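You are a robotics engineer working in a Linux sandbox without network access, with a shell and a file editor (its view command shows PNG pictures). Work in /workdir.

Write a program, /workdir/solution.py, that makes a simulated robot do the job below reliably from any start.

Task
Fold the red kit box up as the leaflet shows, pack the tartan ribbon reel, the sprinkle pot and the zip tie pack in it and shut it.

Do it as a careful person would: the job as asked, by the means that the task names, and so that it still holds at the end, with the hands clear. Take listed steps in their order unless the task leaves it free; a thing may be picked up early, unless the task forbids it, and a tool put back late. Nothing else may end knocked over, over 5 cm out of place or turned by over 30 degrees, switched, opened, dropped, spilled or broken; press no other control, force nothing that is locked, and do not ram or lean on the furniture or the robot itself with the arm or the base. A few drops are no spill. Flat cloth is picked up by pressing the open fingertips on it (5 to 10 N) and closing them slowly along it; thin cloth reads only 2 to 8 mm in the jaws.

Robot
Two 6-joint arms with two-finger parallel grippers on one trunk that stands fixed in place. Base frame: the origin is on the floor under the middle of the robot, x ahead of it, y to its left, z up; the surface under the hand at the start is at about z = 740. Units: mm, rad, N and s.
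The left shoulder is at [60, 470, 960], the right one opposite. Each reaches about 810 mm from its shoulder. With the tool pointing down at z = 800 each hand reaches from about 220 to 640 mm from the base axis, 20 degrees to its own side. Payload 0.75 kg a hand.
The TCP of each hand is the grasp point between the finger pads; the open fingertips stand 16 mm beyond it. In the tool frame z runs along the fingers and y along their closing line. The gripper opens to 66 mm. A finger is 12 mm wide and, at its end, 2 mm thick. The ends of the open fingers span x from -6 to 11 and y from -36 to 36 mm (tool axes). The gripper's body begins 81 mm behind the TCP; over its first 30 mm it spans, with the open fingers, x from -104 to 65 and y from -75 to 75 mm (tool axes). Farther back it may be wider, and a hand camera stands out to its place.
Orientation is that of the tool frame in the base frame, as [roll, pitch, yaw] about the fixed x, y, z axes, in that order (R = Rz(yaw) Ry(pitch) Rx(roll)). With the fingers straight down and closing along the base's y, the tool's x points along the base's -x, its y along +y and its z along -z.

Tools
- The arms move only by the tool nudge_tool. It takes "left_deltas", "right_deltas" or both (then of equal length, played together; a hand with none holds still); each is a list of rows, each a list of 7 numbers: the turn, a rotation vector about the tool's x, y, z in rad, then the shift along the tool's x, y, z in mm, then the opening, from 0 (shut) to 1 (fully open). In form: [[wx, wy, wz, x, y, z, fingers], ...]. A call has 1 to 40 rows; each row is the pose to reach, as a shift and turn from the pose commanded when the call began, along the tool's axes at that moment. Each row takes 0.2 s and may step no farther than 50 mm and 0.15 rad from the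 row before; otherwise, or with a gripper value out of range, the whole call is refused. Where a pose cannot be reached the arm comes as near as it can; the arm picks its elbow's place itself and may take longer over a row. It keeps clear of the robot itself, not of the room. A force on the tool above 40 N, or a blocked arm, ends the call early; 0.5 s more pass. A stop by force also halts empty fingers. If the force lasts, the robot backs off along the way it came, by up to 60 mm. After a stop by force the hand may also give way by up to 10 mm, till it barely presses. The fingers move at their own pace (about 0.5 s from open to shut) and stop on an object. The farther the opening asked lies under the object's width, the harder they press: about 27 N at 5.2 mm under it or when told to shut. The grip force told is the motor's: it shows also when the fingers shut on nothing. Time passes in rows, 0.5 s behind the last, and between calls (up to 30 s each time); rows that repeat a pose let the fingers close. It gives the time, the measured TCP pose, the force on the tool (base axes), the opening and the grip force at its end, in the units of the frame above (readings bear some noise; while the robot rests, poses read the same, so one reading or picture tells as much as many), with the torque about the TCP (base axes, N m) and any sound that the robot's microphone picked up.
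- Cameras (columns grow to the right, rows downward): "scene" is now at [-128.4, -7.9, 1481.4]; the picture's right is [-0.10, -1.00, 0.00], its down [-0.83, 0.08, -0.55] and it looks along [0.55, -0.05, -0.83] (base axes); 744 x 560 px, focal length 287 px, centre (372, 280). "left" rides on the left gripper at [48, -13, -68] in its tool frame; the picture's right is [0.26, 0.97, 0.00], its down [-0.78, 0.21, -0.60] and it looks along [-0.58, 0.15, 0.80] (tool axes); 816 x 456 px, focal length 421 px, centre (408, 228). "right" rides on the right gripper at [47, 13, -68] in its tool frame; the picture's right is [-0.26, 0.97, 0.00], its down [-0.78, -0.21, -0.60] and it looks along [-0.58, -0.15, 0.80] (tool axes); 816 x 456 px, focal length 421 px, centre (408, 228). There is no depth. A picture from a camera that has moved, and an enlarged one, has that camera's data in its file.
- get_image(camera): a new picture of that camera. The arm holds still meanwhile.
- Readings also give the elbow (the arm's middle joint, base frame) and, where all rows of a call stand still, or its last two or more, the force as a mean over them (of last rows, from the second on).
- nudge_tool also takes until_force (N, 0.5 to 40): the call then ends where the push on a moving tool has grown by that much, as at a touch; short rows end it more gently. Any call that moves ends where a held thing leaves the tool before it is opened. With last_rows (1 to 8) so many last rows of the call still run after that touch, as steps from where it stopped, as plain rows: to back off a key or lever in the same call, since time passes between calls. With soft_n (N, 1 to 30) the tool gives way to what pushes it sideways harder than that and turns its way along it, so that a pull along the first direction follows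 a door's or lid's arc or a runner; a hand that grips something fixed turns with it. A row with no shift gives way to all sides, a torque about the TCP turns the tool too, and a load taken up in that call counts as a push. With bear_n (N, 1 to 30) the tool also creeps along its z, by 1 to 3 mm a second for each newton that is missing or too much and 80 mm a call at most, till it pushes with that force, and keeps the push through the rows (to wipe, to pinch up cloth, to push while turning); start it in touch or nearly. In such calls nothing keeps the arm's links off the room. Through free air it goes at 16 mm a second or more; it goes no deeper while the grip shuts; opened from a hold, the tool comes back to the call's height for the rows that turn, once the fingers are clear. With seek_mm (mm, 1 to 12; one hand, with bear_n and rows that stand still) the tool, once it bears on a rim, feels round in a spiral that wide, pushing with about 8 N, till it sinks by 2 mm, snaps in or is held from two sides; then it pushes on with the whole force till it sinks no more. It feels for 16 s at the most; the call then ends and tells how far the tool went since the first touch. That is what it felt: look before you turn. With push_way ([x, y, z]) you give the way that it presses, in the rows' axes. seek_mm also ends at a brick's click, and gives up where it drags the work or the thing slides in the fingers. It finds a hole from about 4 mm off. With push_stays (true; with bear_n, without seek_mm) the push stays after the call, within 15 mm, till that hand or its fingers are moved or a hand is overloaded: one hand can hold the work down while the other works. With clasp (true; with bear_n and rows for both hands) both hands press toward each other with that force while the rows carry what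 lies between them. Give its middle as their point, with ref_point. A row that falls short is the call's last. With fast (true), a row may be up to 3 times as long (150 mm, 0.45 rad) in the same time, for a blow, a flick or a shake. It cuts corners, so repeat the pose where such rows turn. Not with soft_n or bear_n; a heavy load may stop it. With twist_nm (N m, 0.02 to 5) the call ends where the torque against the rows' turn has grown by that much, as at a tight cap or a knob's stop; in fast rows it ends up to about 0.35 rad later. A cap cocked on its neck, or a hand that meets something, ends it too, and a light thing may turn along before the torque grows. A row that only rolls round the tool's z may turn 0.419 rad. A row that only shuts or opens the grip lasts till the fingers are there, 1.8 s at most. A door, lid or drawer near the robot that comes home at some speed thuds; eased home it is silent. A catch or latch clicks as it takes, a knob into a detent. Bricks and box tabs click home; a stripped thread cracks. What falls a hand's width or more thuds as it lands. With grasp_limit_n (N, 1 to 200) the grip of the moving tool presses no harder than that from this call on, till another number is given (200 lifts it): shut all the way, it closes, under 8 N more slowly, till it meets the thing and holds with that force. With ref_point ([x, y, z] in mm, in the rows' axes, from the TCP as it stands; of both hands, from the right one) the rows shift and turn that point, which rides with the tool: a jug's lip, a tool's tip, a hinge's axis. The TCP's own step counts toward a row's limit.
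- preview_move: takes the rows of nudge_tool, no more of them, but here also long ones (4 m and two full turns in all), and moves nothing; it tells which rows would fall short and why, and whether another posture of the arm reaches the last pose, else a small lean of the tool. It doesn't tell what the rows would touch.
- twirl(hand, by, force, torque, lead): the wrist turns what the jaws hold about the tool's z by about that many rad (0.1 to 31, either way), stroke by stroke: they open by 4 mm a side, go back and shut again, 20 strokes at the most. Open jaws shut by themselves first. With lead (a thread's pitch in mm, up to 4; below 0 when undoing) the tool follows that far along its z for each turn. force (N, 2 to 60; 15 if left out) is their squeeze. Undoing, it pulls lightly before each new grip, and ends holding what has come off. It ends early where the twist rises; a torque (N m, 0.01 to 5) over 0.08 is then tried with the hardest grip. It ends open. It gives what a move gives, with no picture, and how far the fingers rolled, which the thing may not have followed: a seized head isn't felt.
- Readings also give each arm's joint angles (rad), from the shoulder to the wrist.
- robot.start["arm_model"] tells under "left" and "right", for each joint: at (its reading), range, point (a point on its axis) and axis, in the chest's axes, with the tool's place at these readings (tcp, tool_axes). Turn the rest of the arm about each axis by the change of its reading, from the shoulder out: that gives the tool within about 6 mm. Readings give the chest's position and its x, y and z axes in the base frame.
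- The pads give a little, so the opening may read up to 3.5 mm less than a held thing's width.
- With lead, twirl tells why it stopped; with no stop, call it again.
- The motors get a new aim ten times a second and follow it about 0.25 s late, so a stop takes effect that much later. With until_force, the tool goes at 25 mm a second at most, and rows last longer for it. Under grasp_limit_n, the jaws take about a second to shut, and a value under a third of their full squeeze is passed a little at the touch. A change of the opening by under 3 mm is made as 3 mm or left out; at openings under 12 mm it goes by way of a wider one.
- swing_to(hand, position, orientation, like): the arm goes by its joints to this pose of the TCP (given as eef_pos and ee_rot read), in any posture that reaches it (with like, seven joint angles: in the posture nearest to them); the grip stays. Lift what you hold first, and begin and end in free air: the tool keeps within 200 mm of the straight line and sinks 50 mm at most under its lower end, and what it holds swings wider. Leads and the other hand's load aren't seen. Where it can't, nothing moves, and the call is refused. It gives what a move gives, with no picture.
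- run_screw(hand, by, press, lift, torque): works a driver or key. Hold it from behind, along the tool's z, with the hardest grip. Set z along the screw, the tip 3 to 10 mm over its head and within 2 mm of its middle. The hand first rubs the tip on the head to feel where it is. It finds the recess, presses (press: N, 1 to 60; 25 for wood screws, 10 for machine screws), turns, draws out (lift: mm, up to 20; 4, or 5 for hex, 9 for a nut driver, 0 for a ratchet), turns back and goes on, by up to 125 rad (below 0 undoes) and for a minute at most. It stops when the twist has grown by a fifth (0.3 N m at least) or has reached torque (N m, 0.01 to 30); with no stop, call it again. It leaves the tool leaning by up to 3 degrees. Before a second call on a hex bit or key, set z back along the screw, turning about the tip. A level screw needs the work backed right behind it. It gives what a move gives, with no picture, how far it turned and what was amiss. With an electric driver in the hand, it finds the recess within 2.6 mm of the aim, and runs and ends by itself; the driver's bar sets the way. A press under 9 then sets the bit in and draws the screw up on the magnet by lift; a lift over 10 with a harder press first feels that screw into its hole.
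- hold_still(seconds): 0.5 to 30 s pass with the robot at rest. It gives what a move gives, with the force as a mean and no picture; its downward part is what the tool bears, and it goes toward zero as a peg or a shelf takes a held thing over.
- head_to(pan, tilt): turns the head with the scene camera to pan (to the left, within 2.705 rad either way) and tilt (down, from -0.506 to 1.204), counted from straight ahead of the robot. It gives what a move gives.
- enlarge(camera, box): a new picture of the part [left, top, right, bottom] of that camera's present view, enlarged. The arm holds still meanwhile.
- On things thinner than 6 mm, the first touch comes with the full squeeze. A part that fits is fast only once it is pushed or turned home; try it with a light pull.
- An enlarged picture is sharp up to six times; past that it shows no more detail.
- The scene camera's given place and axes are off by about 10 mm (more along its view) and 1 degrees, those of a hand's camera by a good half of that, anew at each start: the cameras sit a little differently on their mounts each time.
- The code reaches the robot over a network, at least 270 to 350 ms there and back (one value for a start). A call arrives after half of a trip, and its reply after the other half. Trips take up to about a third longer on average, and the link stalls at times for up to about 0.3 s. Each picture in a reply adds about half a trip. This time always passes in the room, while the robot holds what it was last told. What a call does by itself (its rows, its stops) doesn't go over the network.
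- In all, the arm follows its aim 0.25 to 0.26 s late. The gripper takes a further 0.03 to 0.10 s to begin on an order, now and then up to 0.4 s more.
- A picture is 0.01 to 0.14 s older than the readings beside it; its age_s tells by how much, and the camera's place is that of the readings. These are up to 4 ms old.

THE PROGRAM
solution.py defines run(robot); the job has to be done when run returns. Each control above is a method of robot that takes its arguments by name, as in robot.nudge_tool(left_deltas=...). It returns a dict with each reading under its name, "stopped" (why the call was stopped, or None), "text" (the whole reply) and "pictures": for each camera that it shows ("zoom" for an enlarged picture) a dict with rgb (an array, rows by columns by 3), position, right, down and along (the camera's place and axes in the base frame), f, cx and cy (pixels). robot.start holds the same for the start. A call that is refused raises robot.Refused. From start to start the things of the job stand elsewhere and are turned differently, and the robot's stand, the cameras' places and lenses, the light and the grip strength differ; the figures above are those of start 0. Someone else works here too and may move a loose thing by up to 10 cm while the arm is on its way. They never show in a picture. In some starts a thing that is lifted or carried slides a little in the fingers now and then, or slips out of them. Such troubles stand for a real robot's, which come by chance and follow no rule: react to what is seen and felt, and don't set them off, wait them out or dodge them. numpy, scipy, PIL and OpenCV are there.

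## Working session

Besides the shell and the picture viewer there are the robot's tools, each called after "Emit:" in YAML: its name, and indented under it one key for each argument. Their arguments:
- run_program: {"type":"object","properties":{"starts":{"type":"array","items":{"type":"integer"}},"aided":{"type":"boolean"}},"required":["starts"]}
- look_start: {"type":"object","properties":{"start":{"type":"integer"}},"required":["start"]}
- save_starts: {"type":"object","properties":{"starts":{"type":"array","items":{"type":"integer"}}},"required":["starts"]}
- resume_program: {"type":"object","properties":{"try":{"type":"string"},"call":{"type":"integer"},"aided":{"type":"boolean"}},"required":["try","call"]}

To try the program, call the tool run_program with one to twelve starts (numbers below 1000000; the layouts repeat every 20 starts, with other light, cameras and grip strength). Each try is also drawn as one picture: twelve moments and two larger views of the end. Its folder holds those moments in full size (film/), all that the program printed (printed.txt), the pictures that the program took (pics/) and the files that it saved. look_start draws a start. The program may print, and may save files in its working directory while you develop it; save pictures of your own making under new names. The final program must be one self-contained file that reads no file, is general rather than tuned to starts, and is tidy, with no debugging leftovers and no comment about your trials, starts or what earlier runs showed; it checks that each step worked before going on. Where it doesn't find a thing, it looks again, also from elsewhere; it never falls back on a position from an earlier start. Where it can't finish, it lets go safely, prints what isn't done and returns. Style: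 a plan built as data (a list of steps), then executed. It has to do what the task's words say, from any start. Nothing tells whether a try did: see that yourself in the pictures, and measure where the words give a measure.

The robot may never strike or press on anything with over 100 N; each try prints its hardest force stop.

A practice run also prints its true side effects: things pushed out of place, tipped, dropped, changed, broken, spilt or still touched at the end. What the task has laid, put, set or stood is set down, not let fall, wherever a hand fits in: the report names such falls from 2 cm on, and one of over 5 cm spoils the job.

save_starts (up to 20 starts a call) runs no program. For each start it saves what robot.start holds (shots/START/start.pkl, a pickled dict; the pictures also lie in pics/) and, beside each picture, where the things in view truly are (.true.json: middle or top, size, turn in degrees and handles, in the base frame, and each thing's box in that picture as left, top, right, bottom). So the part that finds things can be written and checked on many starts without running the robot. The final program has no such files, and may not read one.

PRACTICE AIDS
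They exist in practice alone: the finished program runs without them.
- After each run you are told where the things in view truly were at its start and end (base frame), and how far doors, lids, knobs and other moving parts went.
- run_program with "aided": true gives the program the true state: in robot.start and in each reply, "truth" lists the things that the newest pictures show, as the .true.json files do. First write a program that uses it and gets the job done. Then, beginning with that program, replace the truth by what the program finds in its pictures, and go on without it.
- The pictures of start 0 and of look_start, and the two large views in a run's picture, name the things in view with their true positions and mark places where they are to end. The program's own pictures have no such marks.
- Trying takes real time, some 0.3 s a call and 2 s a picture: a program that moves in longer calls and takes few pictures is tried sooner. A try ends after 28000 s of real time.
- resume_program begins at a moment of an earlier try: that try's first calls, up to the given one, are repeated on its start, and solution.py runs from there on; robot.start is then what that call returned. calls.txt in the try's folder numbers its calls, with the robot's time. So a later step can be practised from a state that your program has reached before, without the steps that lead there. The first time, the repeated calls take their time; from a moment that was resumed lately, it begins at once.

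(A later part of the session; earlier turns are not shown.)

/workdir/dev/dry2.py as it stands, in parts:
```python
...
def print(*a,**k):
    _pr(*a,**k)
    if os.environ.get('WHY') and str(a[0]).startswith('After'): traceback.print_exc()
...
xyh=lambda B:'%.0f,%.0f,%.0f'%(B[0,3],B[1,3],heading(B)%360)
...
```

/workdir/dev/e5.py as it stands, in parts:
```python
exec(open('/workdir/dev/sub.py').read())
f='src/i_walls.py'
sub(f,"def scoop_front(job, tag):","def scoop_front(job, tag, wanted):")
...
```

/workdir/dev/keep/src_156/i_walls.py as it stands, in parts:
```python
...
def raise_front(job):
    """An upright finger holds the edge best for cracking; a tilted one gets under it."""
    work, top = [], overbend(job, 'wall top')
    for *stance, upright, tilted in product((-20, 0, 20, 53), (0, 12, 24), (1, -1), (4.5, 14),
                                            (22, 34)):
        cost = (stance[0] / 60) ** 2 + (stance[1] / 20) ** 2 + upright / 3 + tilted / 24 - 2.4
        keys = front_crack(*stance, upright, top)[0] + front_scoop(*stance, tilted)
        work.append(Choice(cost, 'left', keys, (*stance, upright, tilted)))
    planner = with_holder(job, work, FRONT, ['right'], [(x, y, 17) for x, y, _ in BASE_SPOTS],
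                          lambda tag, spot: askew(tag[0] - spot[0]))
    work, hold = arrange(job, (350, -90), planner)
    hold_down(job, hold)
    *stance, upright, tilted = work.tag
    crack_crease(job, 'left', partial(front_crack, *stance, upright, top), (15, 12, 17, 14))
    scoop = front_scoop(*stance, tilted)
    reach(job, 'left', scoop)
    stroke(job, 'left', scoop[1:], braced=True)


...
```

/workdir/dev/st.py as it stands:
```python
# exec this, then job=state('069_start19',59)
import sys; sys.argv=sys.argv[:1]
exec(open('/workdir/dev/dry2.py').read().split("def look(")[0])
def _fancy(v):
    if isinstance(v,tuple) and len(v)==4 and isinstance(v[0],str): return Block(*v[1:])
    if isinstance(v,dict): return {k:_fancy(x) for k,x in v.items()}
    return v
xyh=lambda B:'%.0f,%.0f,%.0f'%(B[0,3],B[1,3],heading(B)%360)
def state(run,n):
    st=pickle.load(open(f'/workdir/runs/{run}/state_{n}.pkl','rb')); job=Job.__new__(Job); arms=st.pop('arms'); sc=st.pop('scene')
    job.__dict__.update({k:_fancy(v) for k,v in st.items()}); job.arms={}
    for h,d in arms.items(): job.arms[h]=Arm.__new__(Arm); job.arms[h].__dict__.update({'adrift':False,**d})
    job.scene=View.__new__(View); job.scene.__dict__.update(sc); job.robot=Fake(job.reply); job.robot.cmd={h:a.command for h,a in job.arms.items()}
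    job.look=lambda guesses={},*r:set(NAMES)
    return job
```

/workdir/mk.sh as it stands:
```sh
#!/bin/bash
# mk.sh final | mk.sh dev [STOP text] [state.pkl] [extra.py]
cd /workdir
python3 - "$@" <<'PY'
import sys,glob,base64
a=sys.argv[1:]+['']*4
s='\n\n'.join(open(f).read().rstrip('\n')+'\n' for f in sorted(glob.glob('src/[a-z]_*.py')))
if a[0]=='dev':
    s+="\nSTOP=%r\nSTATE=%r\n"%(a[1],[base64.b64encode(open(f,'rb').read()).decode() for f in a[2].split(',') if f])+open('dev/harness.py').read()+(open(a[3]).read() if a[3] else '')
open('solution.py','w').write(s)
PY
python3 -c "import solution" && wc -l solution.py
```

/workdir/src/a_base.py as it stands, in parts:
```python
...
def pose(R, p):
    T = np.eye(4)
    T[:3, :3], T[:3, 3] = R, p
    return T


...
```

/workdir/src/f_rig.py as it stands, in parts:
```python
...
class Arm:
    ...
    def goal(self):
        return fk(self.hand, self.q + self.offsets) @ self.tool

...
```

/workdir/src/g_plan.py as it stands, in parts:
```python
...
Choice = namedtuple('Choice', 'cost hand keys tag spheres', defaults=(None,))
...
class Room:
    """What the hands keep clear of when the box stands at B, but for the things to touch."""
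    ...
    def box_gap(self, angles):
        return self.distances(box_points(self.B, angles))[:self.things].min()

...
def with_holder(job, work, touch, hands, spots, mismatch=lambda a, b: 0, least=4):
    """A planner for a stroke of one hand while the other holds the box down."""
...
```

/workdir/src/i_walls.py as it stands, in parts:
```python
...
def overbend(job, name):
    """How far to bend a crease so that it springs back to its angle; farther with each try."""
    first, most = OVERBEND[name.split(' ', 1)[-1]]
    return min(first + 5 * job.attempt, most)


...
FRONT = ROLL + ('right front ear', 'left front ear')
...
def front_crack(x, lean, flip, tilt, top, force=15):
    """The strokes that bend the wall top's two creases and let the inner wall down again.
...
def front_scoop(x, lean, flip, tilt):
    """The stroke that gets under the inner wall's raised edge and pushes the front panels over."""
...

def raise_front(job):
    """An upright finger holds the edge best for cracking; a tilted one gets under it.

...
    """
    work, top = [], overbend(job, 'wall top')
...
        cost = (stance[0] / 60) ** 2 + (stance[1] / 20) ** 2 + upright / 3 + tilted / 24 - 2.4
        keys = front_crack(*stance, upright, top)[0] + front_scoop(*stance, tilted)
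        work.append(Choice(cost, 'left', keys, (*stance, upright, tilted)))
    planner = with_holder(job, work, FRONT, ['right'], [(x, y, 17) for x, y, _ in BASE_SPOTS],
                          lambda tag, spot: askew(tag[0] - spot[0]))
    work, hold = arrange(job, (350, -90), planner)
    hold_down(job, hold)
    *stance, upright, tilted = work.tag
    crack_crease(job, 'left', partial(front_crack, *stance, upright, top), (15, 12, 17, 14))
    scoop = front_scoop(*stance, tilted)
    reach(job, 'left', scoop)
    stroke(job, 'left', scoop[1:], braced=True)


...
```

Emit:
resume_program:
  try: "157_start188"
  call: 196
  aided: true

```text
start 188: the program ran to its end; ended at 636 s after 46 calls; force stops 0; side effects: kit box is still touched; picture: runs/160_start188/film.png
truly, at the start (base frame, mm): red kit box middle [327.0, -245.0, 741.0], turned -177.0 degrees; tartan ribbon reel middle [508.0, 108.0, 756.0], turned 100.0 degrees; red kit box inside top [328.0, -247.0, 743.0], turned -177.0 degrees; sprinkle pot middle [424.0, 93.0, 757.0], turned 100.0 degrees; zip tie pack middle [340.0, 78.0, 754.0], turned 100.0 degrees; trims tray middle [419.0, 92.0, 746.0], turned 100.0 degrees; red kit box inner wall middle [317.0, -61.0, 741.0], turned to 0.0 degrees (shut 90.0, open 0.0); red kit box wall top middle [319.0, -89.0, 741.0], turned to -0.0 degrees (shut 90.0, open 0.0); towel middle [430.0, 283.0, 761.0], its own corners [[564.0, 297.0, 742.0], [491.0, 345.0, 741.0], [295.0, 219.0, 763.0], [421.0, 298.0, 783.0]], 21% lying open; red kit box front wall middle [321.0, -118.0, 741.0], turned to -0.0 degrees (shut 90.0, open 0.0); red kit box left side middle [449.0, -238.0, 741.0], turned to 0.0 degrees (shut 90.0, open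 0.0); red kit box back wall middle [334.0, -372.0, 741.0], turned to -0.0 degrees (shut 90.0, open 0.0); red kit box left front ear middle [442.0, -111.0, 741.0], turned to -0.0 degrees (shut 90.0, open 0.0); red kit box left back ear middle [456.0, -365.0, 741.0], turned to 0.0 degrees (shut 90.0, open 0.0); leaflet middle [652.0, -277.0, 873.0], turned -84.0 degrees; red kit box right side middle [205.0, -252.0, 741.0], turned to 0.0 degrees (shut 90.0, open 0.0)
truly, at the end (base frame, mm): red kit box middle [353.0, -244.0, 741.0], turned 178.0 degrees; red kit box inside top [353.0, -246.0, 743.0], turned 178.0 degrees; sprinkle pot middle [421.0, 106.0, 757.0], turned 95.0 degrees; zip tie pack middle [337.0, 98.0, 754.0], turned 95.0 degrees; red kit box inner wall middle [361.0, -61.0, 751.0], turned to 13.7 degrees (shut 90.0, open 0.0); red kit box wall top middle [360.0, -88.0, 742.0], turned to 5.8 degrees (shut 90.0, open 0.0); red kit box left back ear middle [417.0, -344.0, 766.0], turned to 92.3 degrees (shut 90.0, open 0.0); red kit box left side middle [449.0, -248.0, 767.0], turned to 91.9 degrees (shut 90.0, open 0.0); red kit box back wall middle [348.0, -372.0, 741.0], turned to 0.0 degrees (shut 90.0, open 0.0); red kit box right back ear middle [280.0, -340.0, 768.0], turned to 89.4 degrees (shut 90.0, open 0.0); red kit box right side middle [256.0, -240.0, 767.0], turned to 87.1 degrees (shut 90.0, open 0.0); red kit box right front ear middle [289.0, -140.0, 768.0], turned to 83.8 degrees (shut 90.0, open 0.0); red kit box front wall middle [359.0, -117.0, 741.0], turned to -0.0 degrees (shut 90.0, open 0.0); red kit box left front ear middle [424.0, -147.0, 766.0], turned to 85.4 degrees (shut 90.0, open 0.0); trims tray middle [416.0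, 105.0, 746.0], turned 95.0 degrees; red kit box lid middle [343.0, -493.0, 741.0], turned to -0.0 degrees (shut 90.0, open 0.0)
truly, parts that move: red kit box inner wall turns from 90 (shut) to 0 (open) degrees: 0 at the start, 0 to 36.7 on the way, 13.7 at the end; red kit box wall top turns from 90 (shut) to 0 (open) degrees: -0 at the start, -0.1 to 21.2 on the way, 5.8 at the end; red kit box front wall turns from 90 (shut) to 0 (open) degrees: -0 at the start, -0 to 0.2 on the way, -0 at the end; red kit box left side turns from 90 (shut) to 0 (open) degrees: 0 at the start, 0 to 91.9 on the way, 91.9 at the end; red kit box back wall turns from 90 (shut) to 0 (open) degrees: -0 at the start, -0 to -0 on the way, 0 at the end; red kit box left front ear turns from 90 (shut) to 0 (open) degrees: -0 at the start, -0 to 91.5 on the way, 85.4 at the end; red kit box left back ear turns from 90 (shut) to 0 (open) degrees: 0 at the start, 0 to 92.4 on the way, 92.3 at the end; red kit box right side turns from 90 (shut) to 0 (open) degrees: 0 at the start, 0 to 87.1 on the way, 87.1 at the end
: (0, 45), 'wall top': (0, 36)}); T_()
                            ~~~~~~^^^^^^^^^^^^^^^^^^^^^^^^^^^^^^^^^
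  File "solution.py", line 1124, in stroke
    strokes(job, {hand: keys}, **options)
    ~~~~~~~^^^^^^^^^^^^^^^^^^^^^^^^^^^^^^
  File "solution.py", line 1119, in strokes
    job.play({hand: [path[int(np.ceil((k + 1) * len(path) / n)) - 1] for k in range(n)]
    ~~~~~~~~^^^^^^^^^^^^^^^^^^^^^^^^^^^^^^^^^^^^^^^^^^^^^^^^^^^^^^^^^^^^^^^^^^^^^^^^^^^
              for hand, path in paths.items()}, **options)
              ^^^^^^^^^^^^^^^^^^^^^^^^^^^^^^^^^^^^^^^^^^^^
  File "solution.py", line 820, in play
    moves = [(self.arms[h], self.arms[h].q, self.arms[h].solve(T), gap, push)
                                            ~~~~~~~~~~~~~~~~~~^^^
  File "solution.py", line 736, in solve
    raise Stuck(f'the {self.hand} hand does not reach')
<run_path>.Stuck: the left hand does not reach
```

```bash
cd /workdir; cut -c1-220 runs/160_start188/detail.txt | sed -E 's/\| r[0-9]+ at.*//' | awk '/plan/{on=1} on'
```

```text
  plan 231 l 7.7 (0,12,1,14,34) r 0.5 (0,30) cpu 3.2
232 nudg t610 
  look 233 351 -246 177.3 err -2.6 -1.8 -0.4 lfe?93/85
234 nudg t612 
235 nudg t614 
  look 236 351 -246 177.3 err -2.6 -1.8 -0.3 lfe?93/85
237 nudg t619 | l19 at 3 -188 36 short -7 4 3 push 0 0 0 F 2 -5 2 gap 62 grip 0.1 
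238 nudg t628 | l40 at -1 -156 50 short -2 5 4 push -0 7 -4 F 11 -24 5 gap 63 grip 3.5 
239 nudg t630 | l3 at -1 -151 54 short -2 -0 1 push -0 7 -4 F 11 -26 5 gap 63 grip 2.7 
240 nudg t633 | l10 at -4 -184 38 short 1 0 1 push 0 0 0 F -10 16 -5 gap 62 grip 0.1 
  look 241 351 -246 177.3 err -2.5 -2.1 -0.3 wt?0/6 iw?0/14 lfe?93/85
     true -0.0 5.8 13.7
SCOOP whole (53, 0, 1, 22)
242 nudg t636 | l6 at 53 -194 44 short -0 3 8 push 0 0 0 F -3 5 1 gap 62 grip 0.0 
  !! 242 : (0, 45), 'wall top': (0, 36)}); T_()
                            ~~~~~~^^^^^^^^^^^^^^^^^^^^^^^^^^^^^^^^^
  File "solution.py", line 1124, in stroke
    strokes(job, {hand: keys}, **options)
    ~~~~~~~^^^^^^^^^^^^^^^^^^^^^^^^^^^^^^
  File "solution.py", line 1119, in strokes
    job.play({hand: [path[int(np.ceil((k + 1) * len(path) / n)) - 1] for k in range(n)]
    ~~~~~~~~^^^^^^^^^^^^^^^^^^^^^^^^^^^^^^^^^^^^^^^^^^^^^^^^^^^^^^^^^^^^^^^^^^^^^^^^^^^
              for hand, path in paths.items()}, **options)
              ^^^^^^^^^^^^^^^^^^^^^^^^^^^^^^^^^^^^^^^^^^^^
  File "solution.py", line 820, in play
    moves = [(self.arms[h], self.arms[h].q, self.arms[h].solve(T), gap, push)
                                            ~~~~~~~~~~~~~~~~~~^^^
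  File "solution.py", line 736, in solve
    raise Stuck(f'the {self.hand} hand does not reach')
<run_path>.Stuck: the left hand does not reach

END 242 t 636 cpu 7
```

```bash
cd /workdir; python3 - <<'E'
s=open('src/i_walls.py').read()
old='''    """An upright finger holds the edge best for cracking; a tilted one gets under it."""
    work, top = [], overbend(job, 'wall top')
    for *stance, upright, tilted in product((-20, 0, 20, 53), (0, 12, 24), (1, -1), (4.5, 14),
                                            (22, 34)):
'''
new='''    """An upright finger holds the edge best for cracking; a tilted one gets under it.

    A less upright one reaches farther but may slide off the edge, so it is the last resort.
    """
    work, top = [], overbend(job, 'wall top')
    uprights = (4.5, 14) if job.attempt > 2 else (4.5,)
    tilts = (34,) if job.attempt % 2 else (22, 34)
    for *stance, upright, tilted in product((-20, 0, 20, 53), (0, 12, 24), (1, -1), uprights, tilts):
'''
assert old in s
open('src/i_walls.py','w').write(s.replace(old,new))
E
awk 'length>100{print FILENAME": "FNR": "length}' src/*.py
cat > /tmp/f3.py <<'E'
exec(open('/workdir/dev/st.py').read())
import glob
np.set_printoptions(suppress=True,precision=2,linewidth=200)
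class Got(Exception): pass
def hold_down(job,hold): raise Got()
_arr=arrange
def arrange(job,*a,**k):
    r=_arr(job,*a,**k); print('    plan',xyh(job.box),'clear %.0f'%Room(job,job.box).box_gap(job.angles),[('%.1f'%c.cost,c.tag) for c in r]); return r
def slide(job,goal,ch):
    print('    slide',xyh(job.box),'->',xyh(goal),len(ch)); job.box=goal if len(ch)>1 else pose(job.box[:3,:3],goal[:3,3])
for run,n in (('157_start188',272),('157_start88',208),('157_start168',208),('157_start159',200)):
  for att in range(5):
    job=state(run,n); job.attempt=att; print(run,att)
    try: raise_front(job)
    except Got: pass
    except Stuck as e: print('   ',e)
E
head -20 dev/dry2.py; ./mk.sh final; python3 /tmp/f3.py
```

```text
src/i_walls.py: 229: 101
import sys
exec(open('/workdir/dev/ld.py').read()); exec(open('src/z_run.py').read())
class Fake:
    class Refused(Exception): pass
    def __init__(s,start): s.start=start; s.cmd={h:read_pose(start,h) for h in SIGN}; s.t=0; s.calls=0; s.rows=0
    def reply(s):
        r={'t':s.t,'text':'','stopped':None}; s.calls+=1
        for h,T in s.cmd.items():
            q=ik(h,T); r.update({h+'_eef_pos':T[:3,3],h+'_ee_rot':Rotation.from_matrix(T[:3,:3]).as_euler('xyz'),h+'_joint angles':np.insert(q,2,0),h+'_grasp_force':2,h+'_wrist_force':np.zeros(3),h+'_opening':GAP[0]})
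        return r
    def nudge_tool(s,**k):
        for h in SIGN:
            if h+'_deltas' in k:
                R=np.array(k[h+'_deltas']); s.cmd[h]=s.cmd[h]@twist(R[-1,:6]); n=len(R)
        s.t+=n*.2+1; return s.reply()
    def hold_still(s,seconds): s.t+=seconds; return s.reply()
    def swing_to(s,hand,position,orientation,like): s.cmd[hand]=pose(Rotation.from_euler('xyz',orientation).as_matrix(),position); return s.reply()
GAP=[8]
CUR=[None]
EXP={'side':94,'ear':85,'wing':94}
2458 solution.py
157_start188 0
    plan 363,-246,176 clear 16 [('6.7', (53, 12, 1, 4.5, 34)), ('1.1', [45, 30])]
157_start188 1
    plan 363,-246,176 clear 16 [('7.1', (53, 12, 1, 4.5, 34)), ('1.1', [45, 30])]
157_start188 2
    plan 363,-246,176 clear 16 [('7.7', (53, 12, 1, 4.5, 34)), ('1.1', [45, 30])]
157_start188 3
    plan 363,-246,176 clear 16 [('7.7', (0, 12, -1, 14, 34)), ('0.4', [0, 30])]
157_start188 4
    plan 363,-246,176 clear 16 [('7.7', (0, 12, -1, 14, 34)), ('0.4', [0, 30])]
157_start88 0
    plan 356,-246,172 clear 13 [('7.3', (20, 24, -1, 4.5, 22)), ('1.4', [20, 30])]
157_start88 1
    slide 356,-246,172 -> 350,-246,180 2
    plan 350,-246,180 clear 18 [('7.1', (20, 12, 1, 4.5, 34)), ('0.7', [20, 30])]
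157_start88 2
    plan 356,-246,172 clear 13 [('7.3', (20, 24, -1, 4.5, 22)), ('1.4', [20, 30])]
157_start88 3
    plan 356,-246,172 clear 13 [('8.1', (0, 12, 1, 14, 34)), ('0.4', [0, 30])]
157_start88 4
    plan 356,-246,172 clear 13 [('8.1', (0, 12, 1, 14, 34)), ('0.4', [0, 30])]
157_start168 0
    slide 372,-246,171 -> 350,-246,180 2
    plan 350,-246,180 clear 19 [('5.9', (20, 12, 1, 4.5, 34)), ('0.7', [20, 30])]
157_start168 1
    slide 372,-246,171 -> 350,-246,180 2
    plan 350,-246,180 clear 19 [('6.7', (20, 12, 1, 4.5, 34)), ('0.7', [20, 30])]
157_start168 2
    slide 372,-246,171 -> 320,-234,180 2
    plan 320,-234,180 clear 10 [('2.9', (53, 0, 1, 4.5, 34)), ('1.7', [45, 30])]
157_start168 3
    slide 372,-246,171 -> 350,-246,180 2
    plan 350,-246,180 clear 19 [('7.6', (0, 12, 1, 14, 34)), ('0.5', [0, 30])]
157_start168 4
    slide 372,-246,171 -> 350,-246,180 2
    plan 350,-246,180 clear 19 [('7.6', (0, 12, 1, 14, 34)), ('0.5', [0, 30])]
157_start159 0
    slide 377,-225,177 -> 350,-234,180 2
    plan 350,-234,180 clear 18 [('3.4', (53, 0, 1, 4.5, 34)), ('1.1', [45, 30])]
157_start159 1
    slide 377,-225,177 -> 350,-234,180 2
    plan 350,-234,180 clear 18 [('3.9', (53, 0, 1, 4.5, 34)), ('1.1', [45, 30])]
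157_start159 2
    slide 377,-225,177 -> 350,-234,180 2
    plan 350,-234,180 clear 18 [('3.9', (53, 24, 1, 4.5, 22)), ('1.1', [45, 30])]
157_start159 3
    slide 377,-225,177 -> 350,-234,180 2
    plan 350,-234,180 clear 18 [('4.4', (53, 0, 1, 4.5, 34)), ('1.1', [45, 30])]
157_start159 4
    slide 377,-225,177 -> 350,-234,180 2
    plan 350,-234,180 clear 18 [('3.9', (53, 24, 1, 4.5, 22)), ('1.1', [45, 30])]
```

```bash
cd /workdir; python3 - <<'E'
s=open('src/i_walls.py').read()
a=s.index('def raise_front'); b=s.index("    planner = with_holder(job, work, FRONT, ['right'], [(x, y, 17)")
new='''def raise_front(job):
    """An upright finger holds the edge best for cracking; a tilted one gets under it.

    A less upright one reaches farther but may slide off the edge, so it is the last resort.
    The lesser tilt is for a hand that stands plumb before the middle of the edge.
    """
    work, top = [], overbend(job, 'wall top')
    uprights = (4.5, 14) if job.attempt > 2 else (4.5,)
    for x, lean, flip, upright in product((-20, 0, 20, 53), (0, 12, 24), (1, -1), uprights):
        crack = front_crack(x, lean, flip, upright, top)[0]
        for tilted in (22, 34) if abs(x) < 35 and not lean and job.attempt % 2 == 0 else (34,):
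            cost = (x / 60) ** 2 + (lean / 20) ** 2 + upright / 3 + tilted / 24 - 2.4
            work.append(Choice(cost, 'left', crack + front_scoop(x, lean, flip, tilted),
                               (x, lean, flip, upright, tilted)))
'''
open('src/i_walls.py','w').write(s[:a]+new+s[b:])
E
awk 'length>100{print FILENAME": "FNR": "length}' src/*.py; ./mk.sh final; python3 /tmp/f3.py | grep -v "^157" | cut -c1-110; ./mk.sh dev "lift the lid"
```

```text
2460 solution.py
    plan 363,-246,176 clear 16 [('6.7', (53, 12, 1, 4.5, 34)), ('1.1', [45, 30])]
    plan 363,-246,176 clear 16 [('7.1', (53, 12, 1, 4.5, 34)), ('1.1', [45, 30])]
    plan 363,-246,176 clear 16 [('7.7', (53, 12, 1, 4.5, 34)), ('1.1', [45, 30])]
    plan 363,-246,176 clear 16 [('7.7', (0, 12, -1, 14, 34)), ('0.4', [0, 30])]
    plan 363,-246,176 clear 16 [('7.7', (0, 12, -1, 14, 34)), ('0.4', [0, 30])]
    plan 356,-246,172 clear 13 [('7.3', (53, 12, 1, 4.5, 34)), ('1.4', [45, 30])]
    slide 356,-246,172 -> 350,-246,180 2
    plan 350,-246,180 clear 18 [('7.1', (20, 12, 1, 4.5, 34)), ('0.7', [20, 30])]
    slide 356,-246,172 -> 320,-234,180 2
    plan 320,-234,180 clear 8 [('2.9', (53, 0, 1, 4.5, 34)), ('1.5', [45, 30])]
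    plan 356,-246,172 clear 13 [('8.1', (0, 12, 1, 14, 34)), ('0.4', [0, 30])]
    plan 356,-246,172 clear 13 [('8.1', (0, 12, 1, 14, 34)), ('0.4', [0, 30])]
    slide 372,-246,171 -> 350,-246,180 2
    plan 350,-246,180 clear 19 [('5.9', (20, 12, 1, 4.5, 34)), ('0.7', [20, 30])]
    slide 372,-246,171 -> 350,-246,180 2
    plan 350,-246,180 clear 19 [('6.7', (20, 12, 1, 4.5, 34)), ('0.7', [20, 30])]
    slide 372,-246,171 -> 320,-234,180 2
    plan 320,-234,180 clear 10 [('2.9', (53, 0, 1, 4.5, 34)), ('1.7', [45, 30])]
    slide 372,-246,171 -> 350,-246,180 2
    plan 350,-246,180 clear 19 [('7.6', (0, 12, 1, 14, 34)), ('0.5', [0, 30])]
    slide 372,-246,171 -> 350,-246,180 2
    plan 350,-246,180 clear 19 [('7.6', (0, 12, 1, 14, 34)), ('0.5', [0, 30])]
    slide 377,-225,177 -> 350,-234,180 2
    plan 350,-234,180 clear 18 [('3.4', (53, 0, 1, 4.5, 34)), ('1.1', [45, 30])]
    slide 377,-225,177 -> 350,-234,180 2
    plan 350,-234,180 clear 18 [('3.9', (53, 0, 1, 4.5, 34)), ('1.1', [45, 30])]
    slide 377,-225,177 -> 350,-234,180 2
    plan 350,-234,180 clear 18 [('4.4', (53, 0, 1, 4.5, 34)), ('1.1', [45, 30])]
    slide 377,-225,177 -> 350,-234,180 2
    plan 350,-234,180 clear 18 [('4.4', (53, 0, 1, 4.5, 34)), ('1.1', [45, 30])]
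    slide 377,-225,177 -> 350,-234,180 2
    plan 350,-234,180 clear 18 [('4.4', (53, 0, 1, 4.5, 34)), ('1.1', [45, 30])]
2580 solution.py
```

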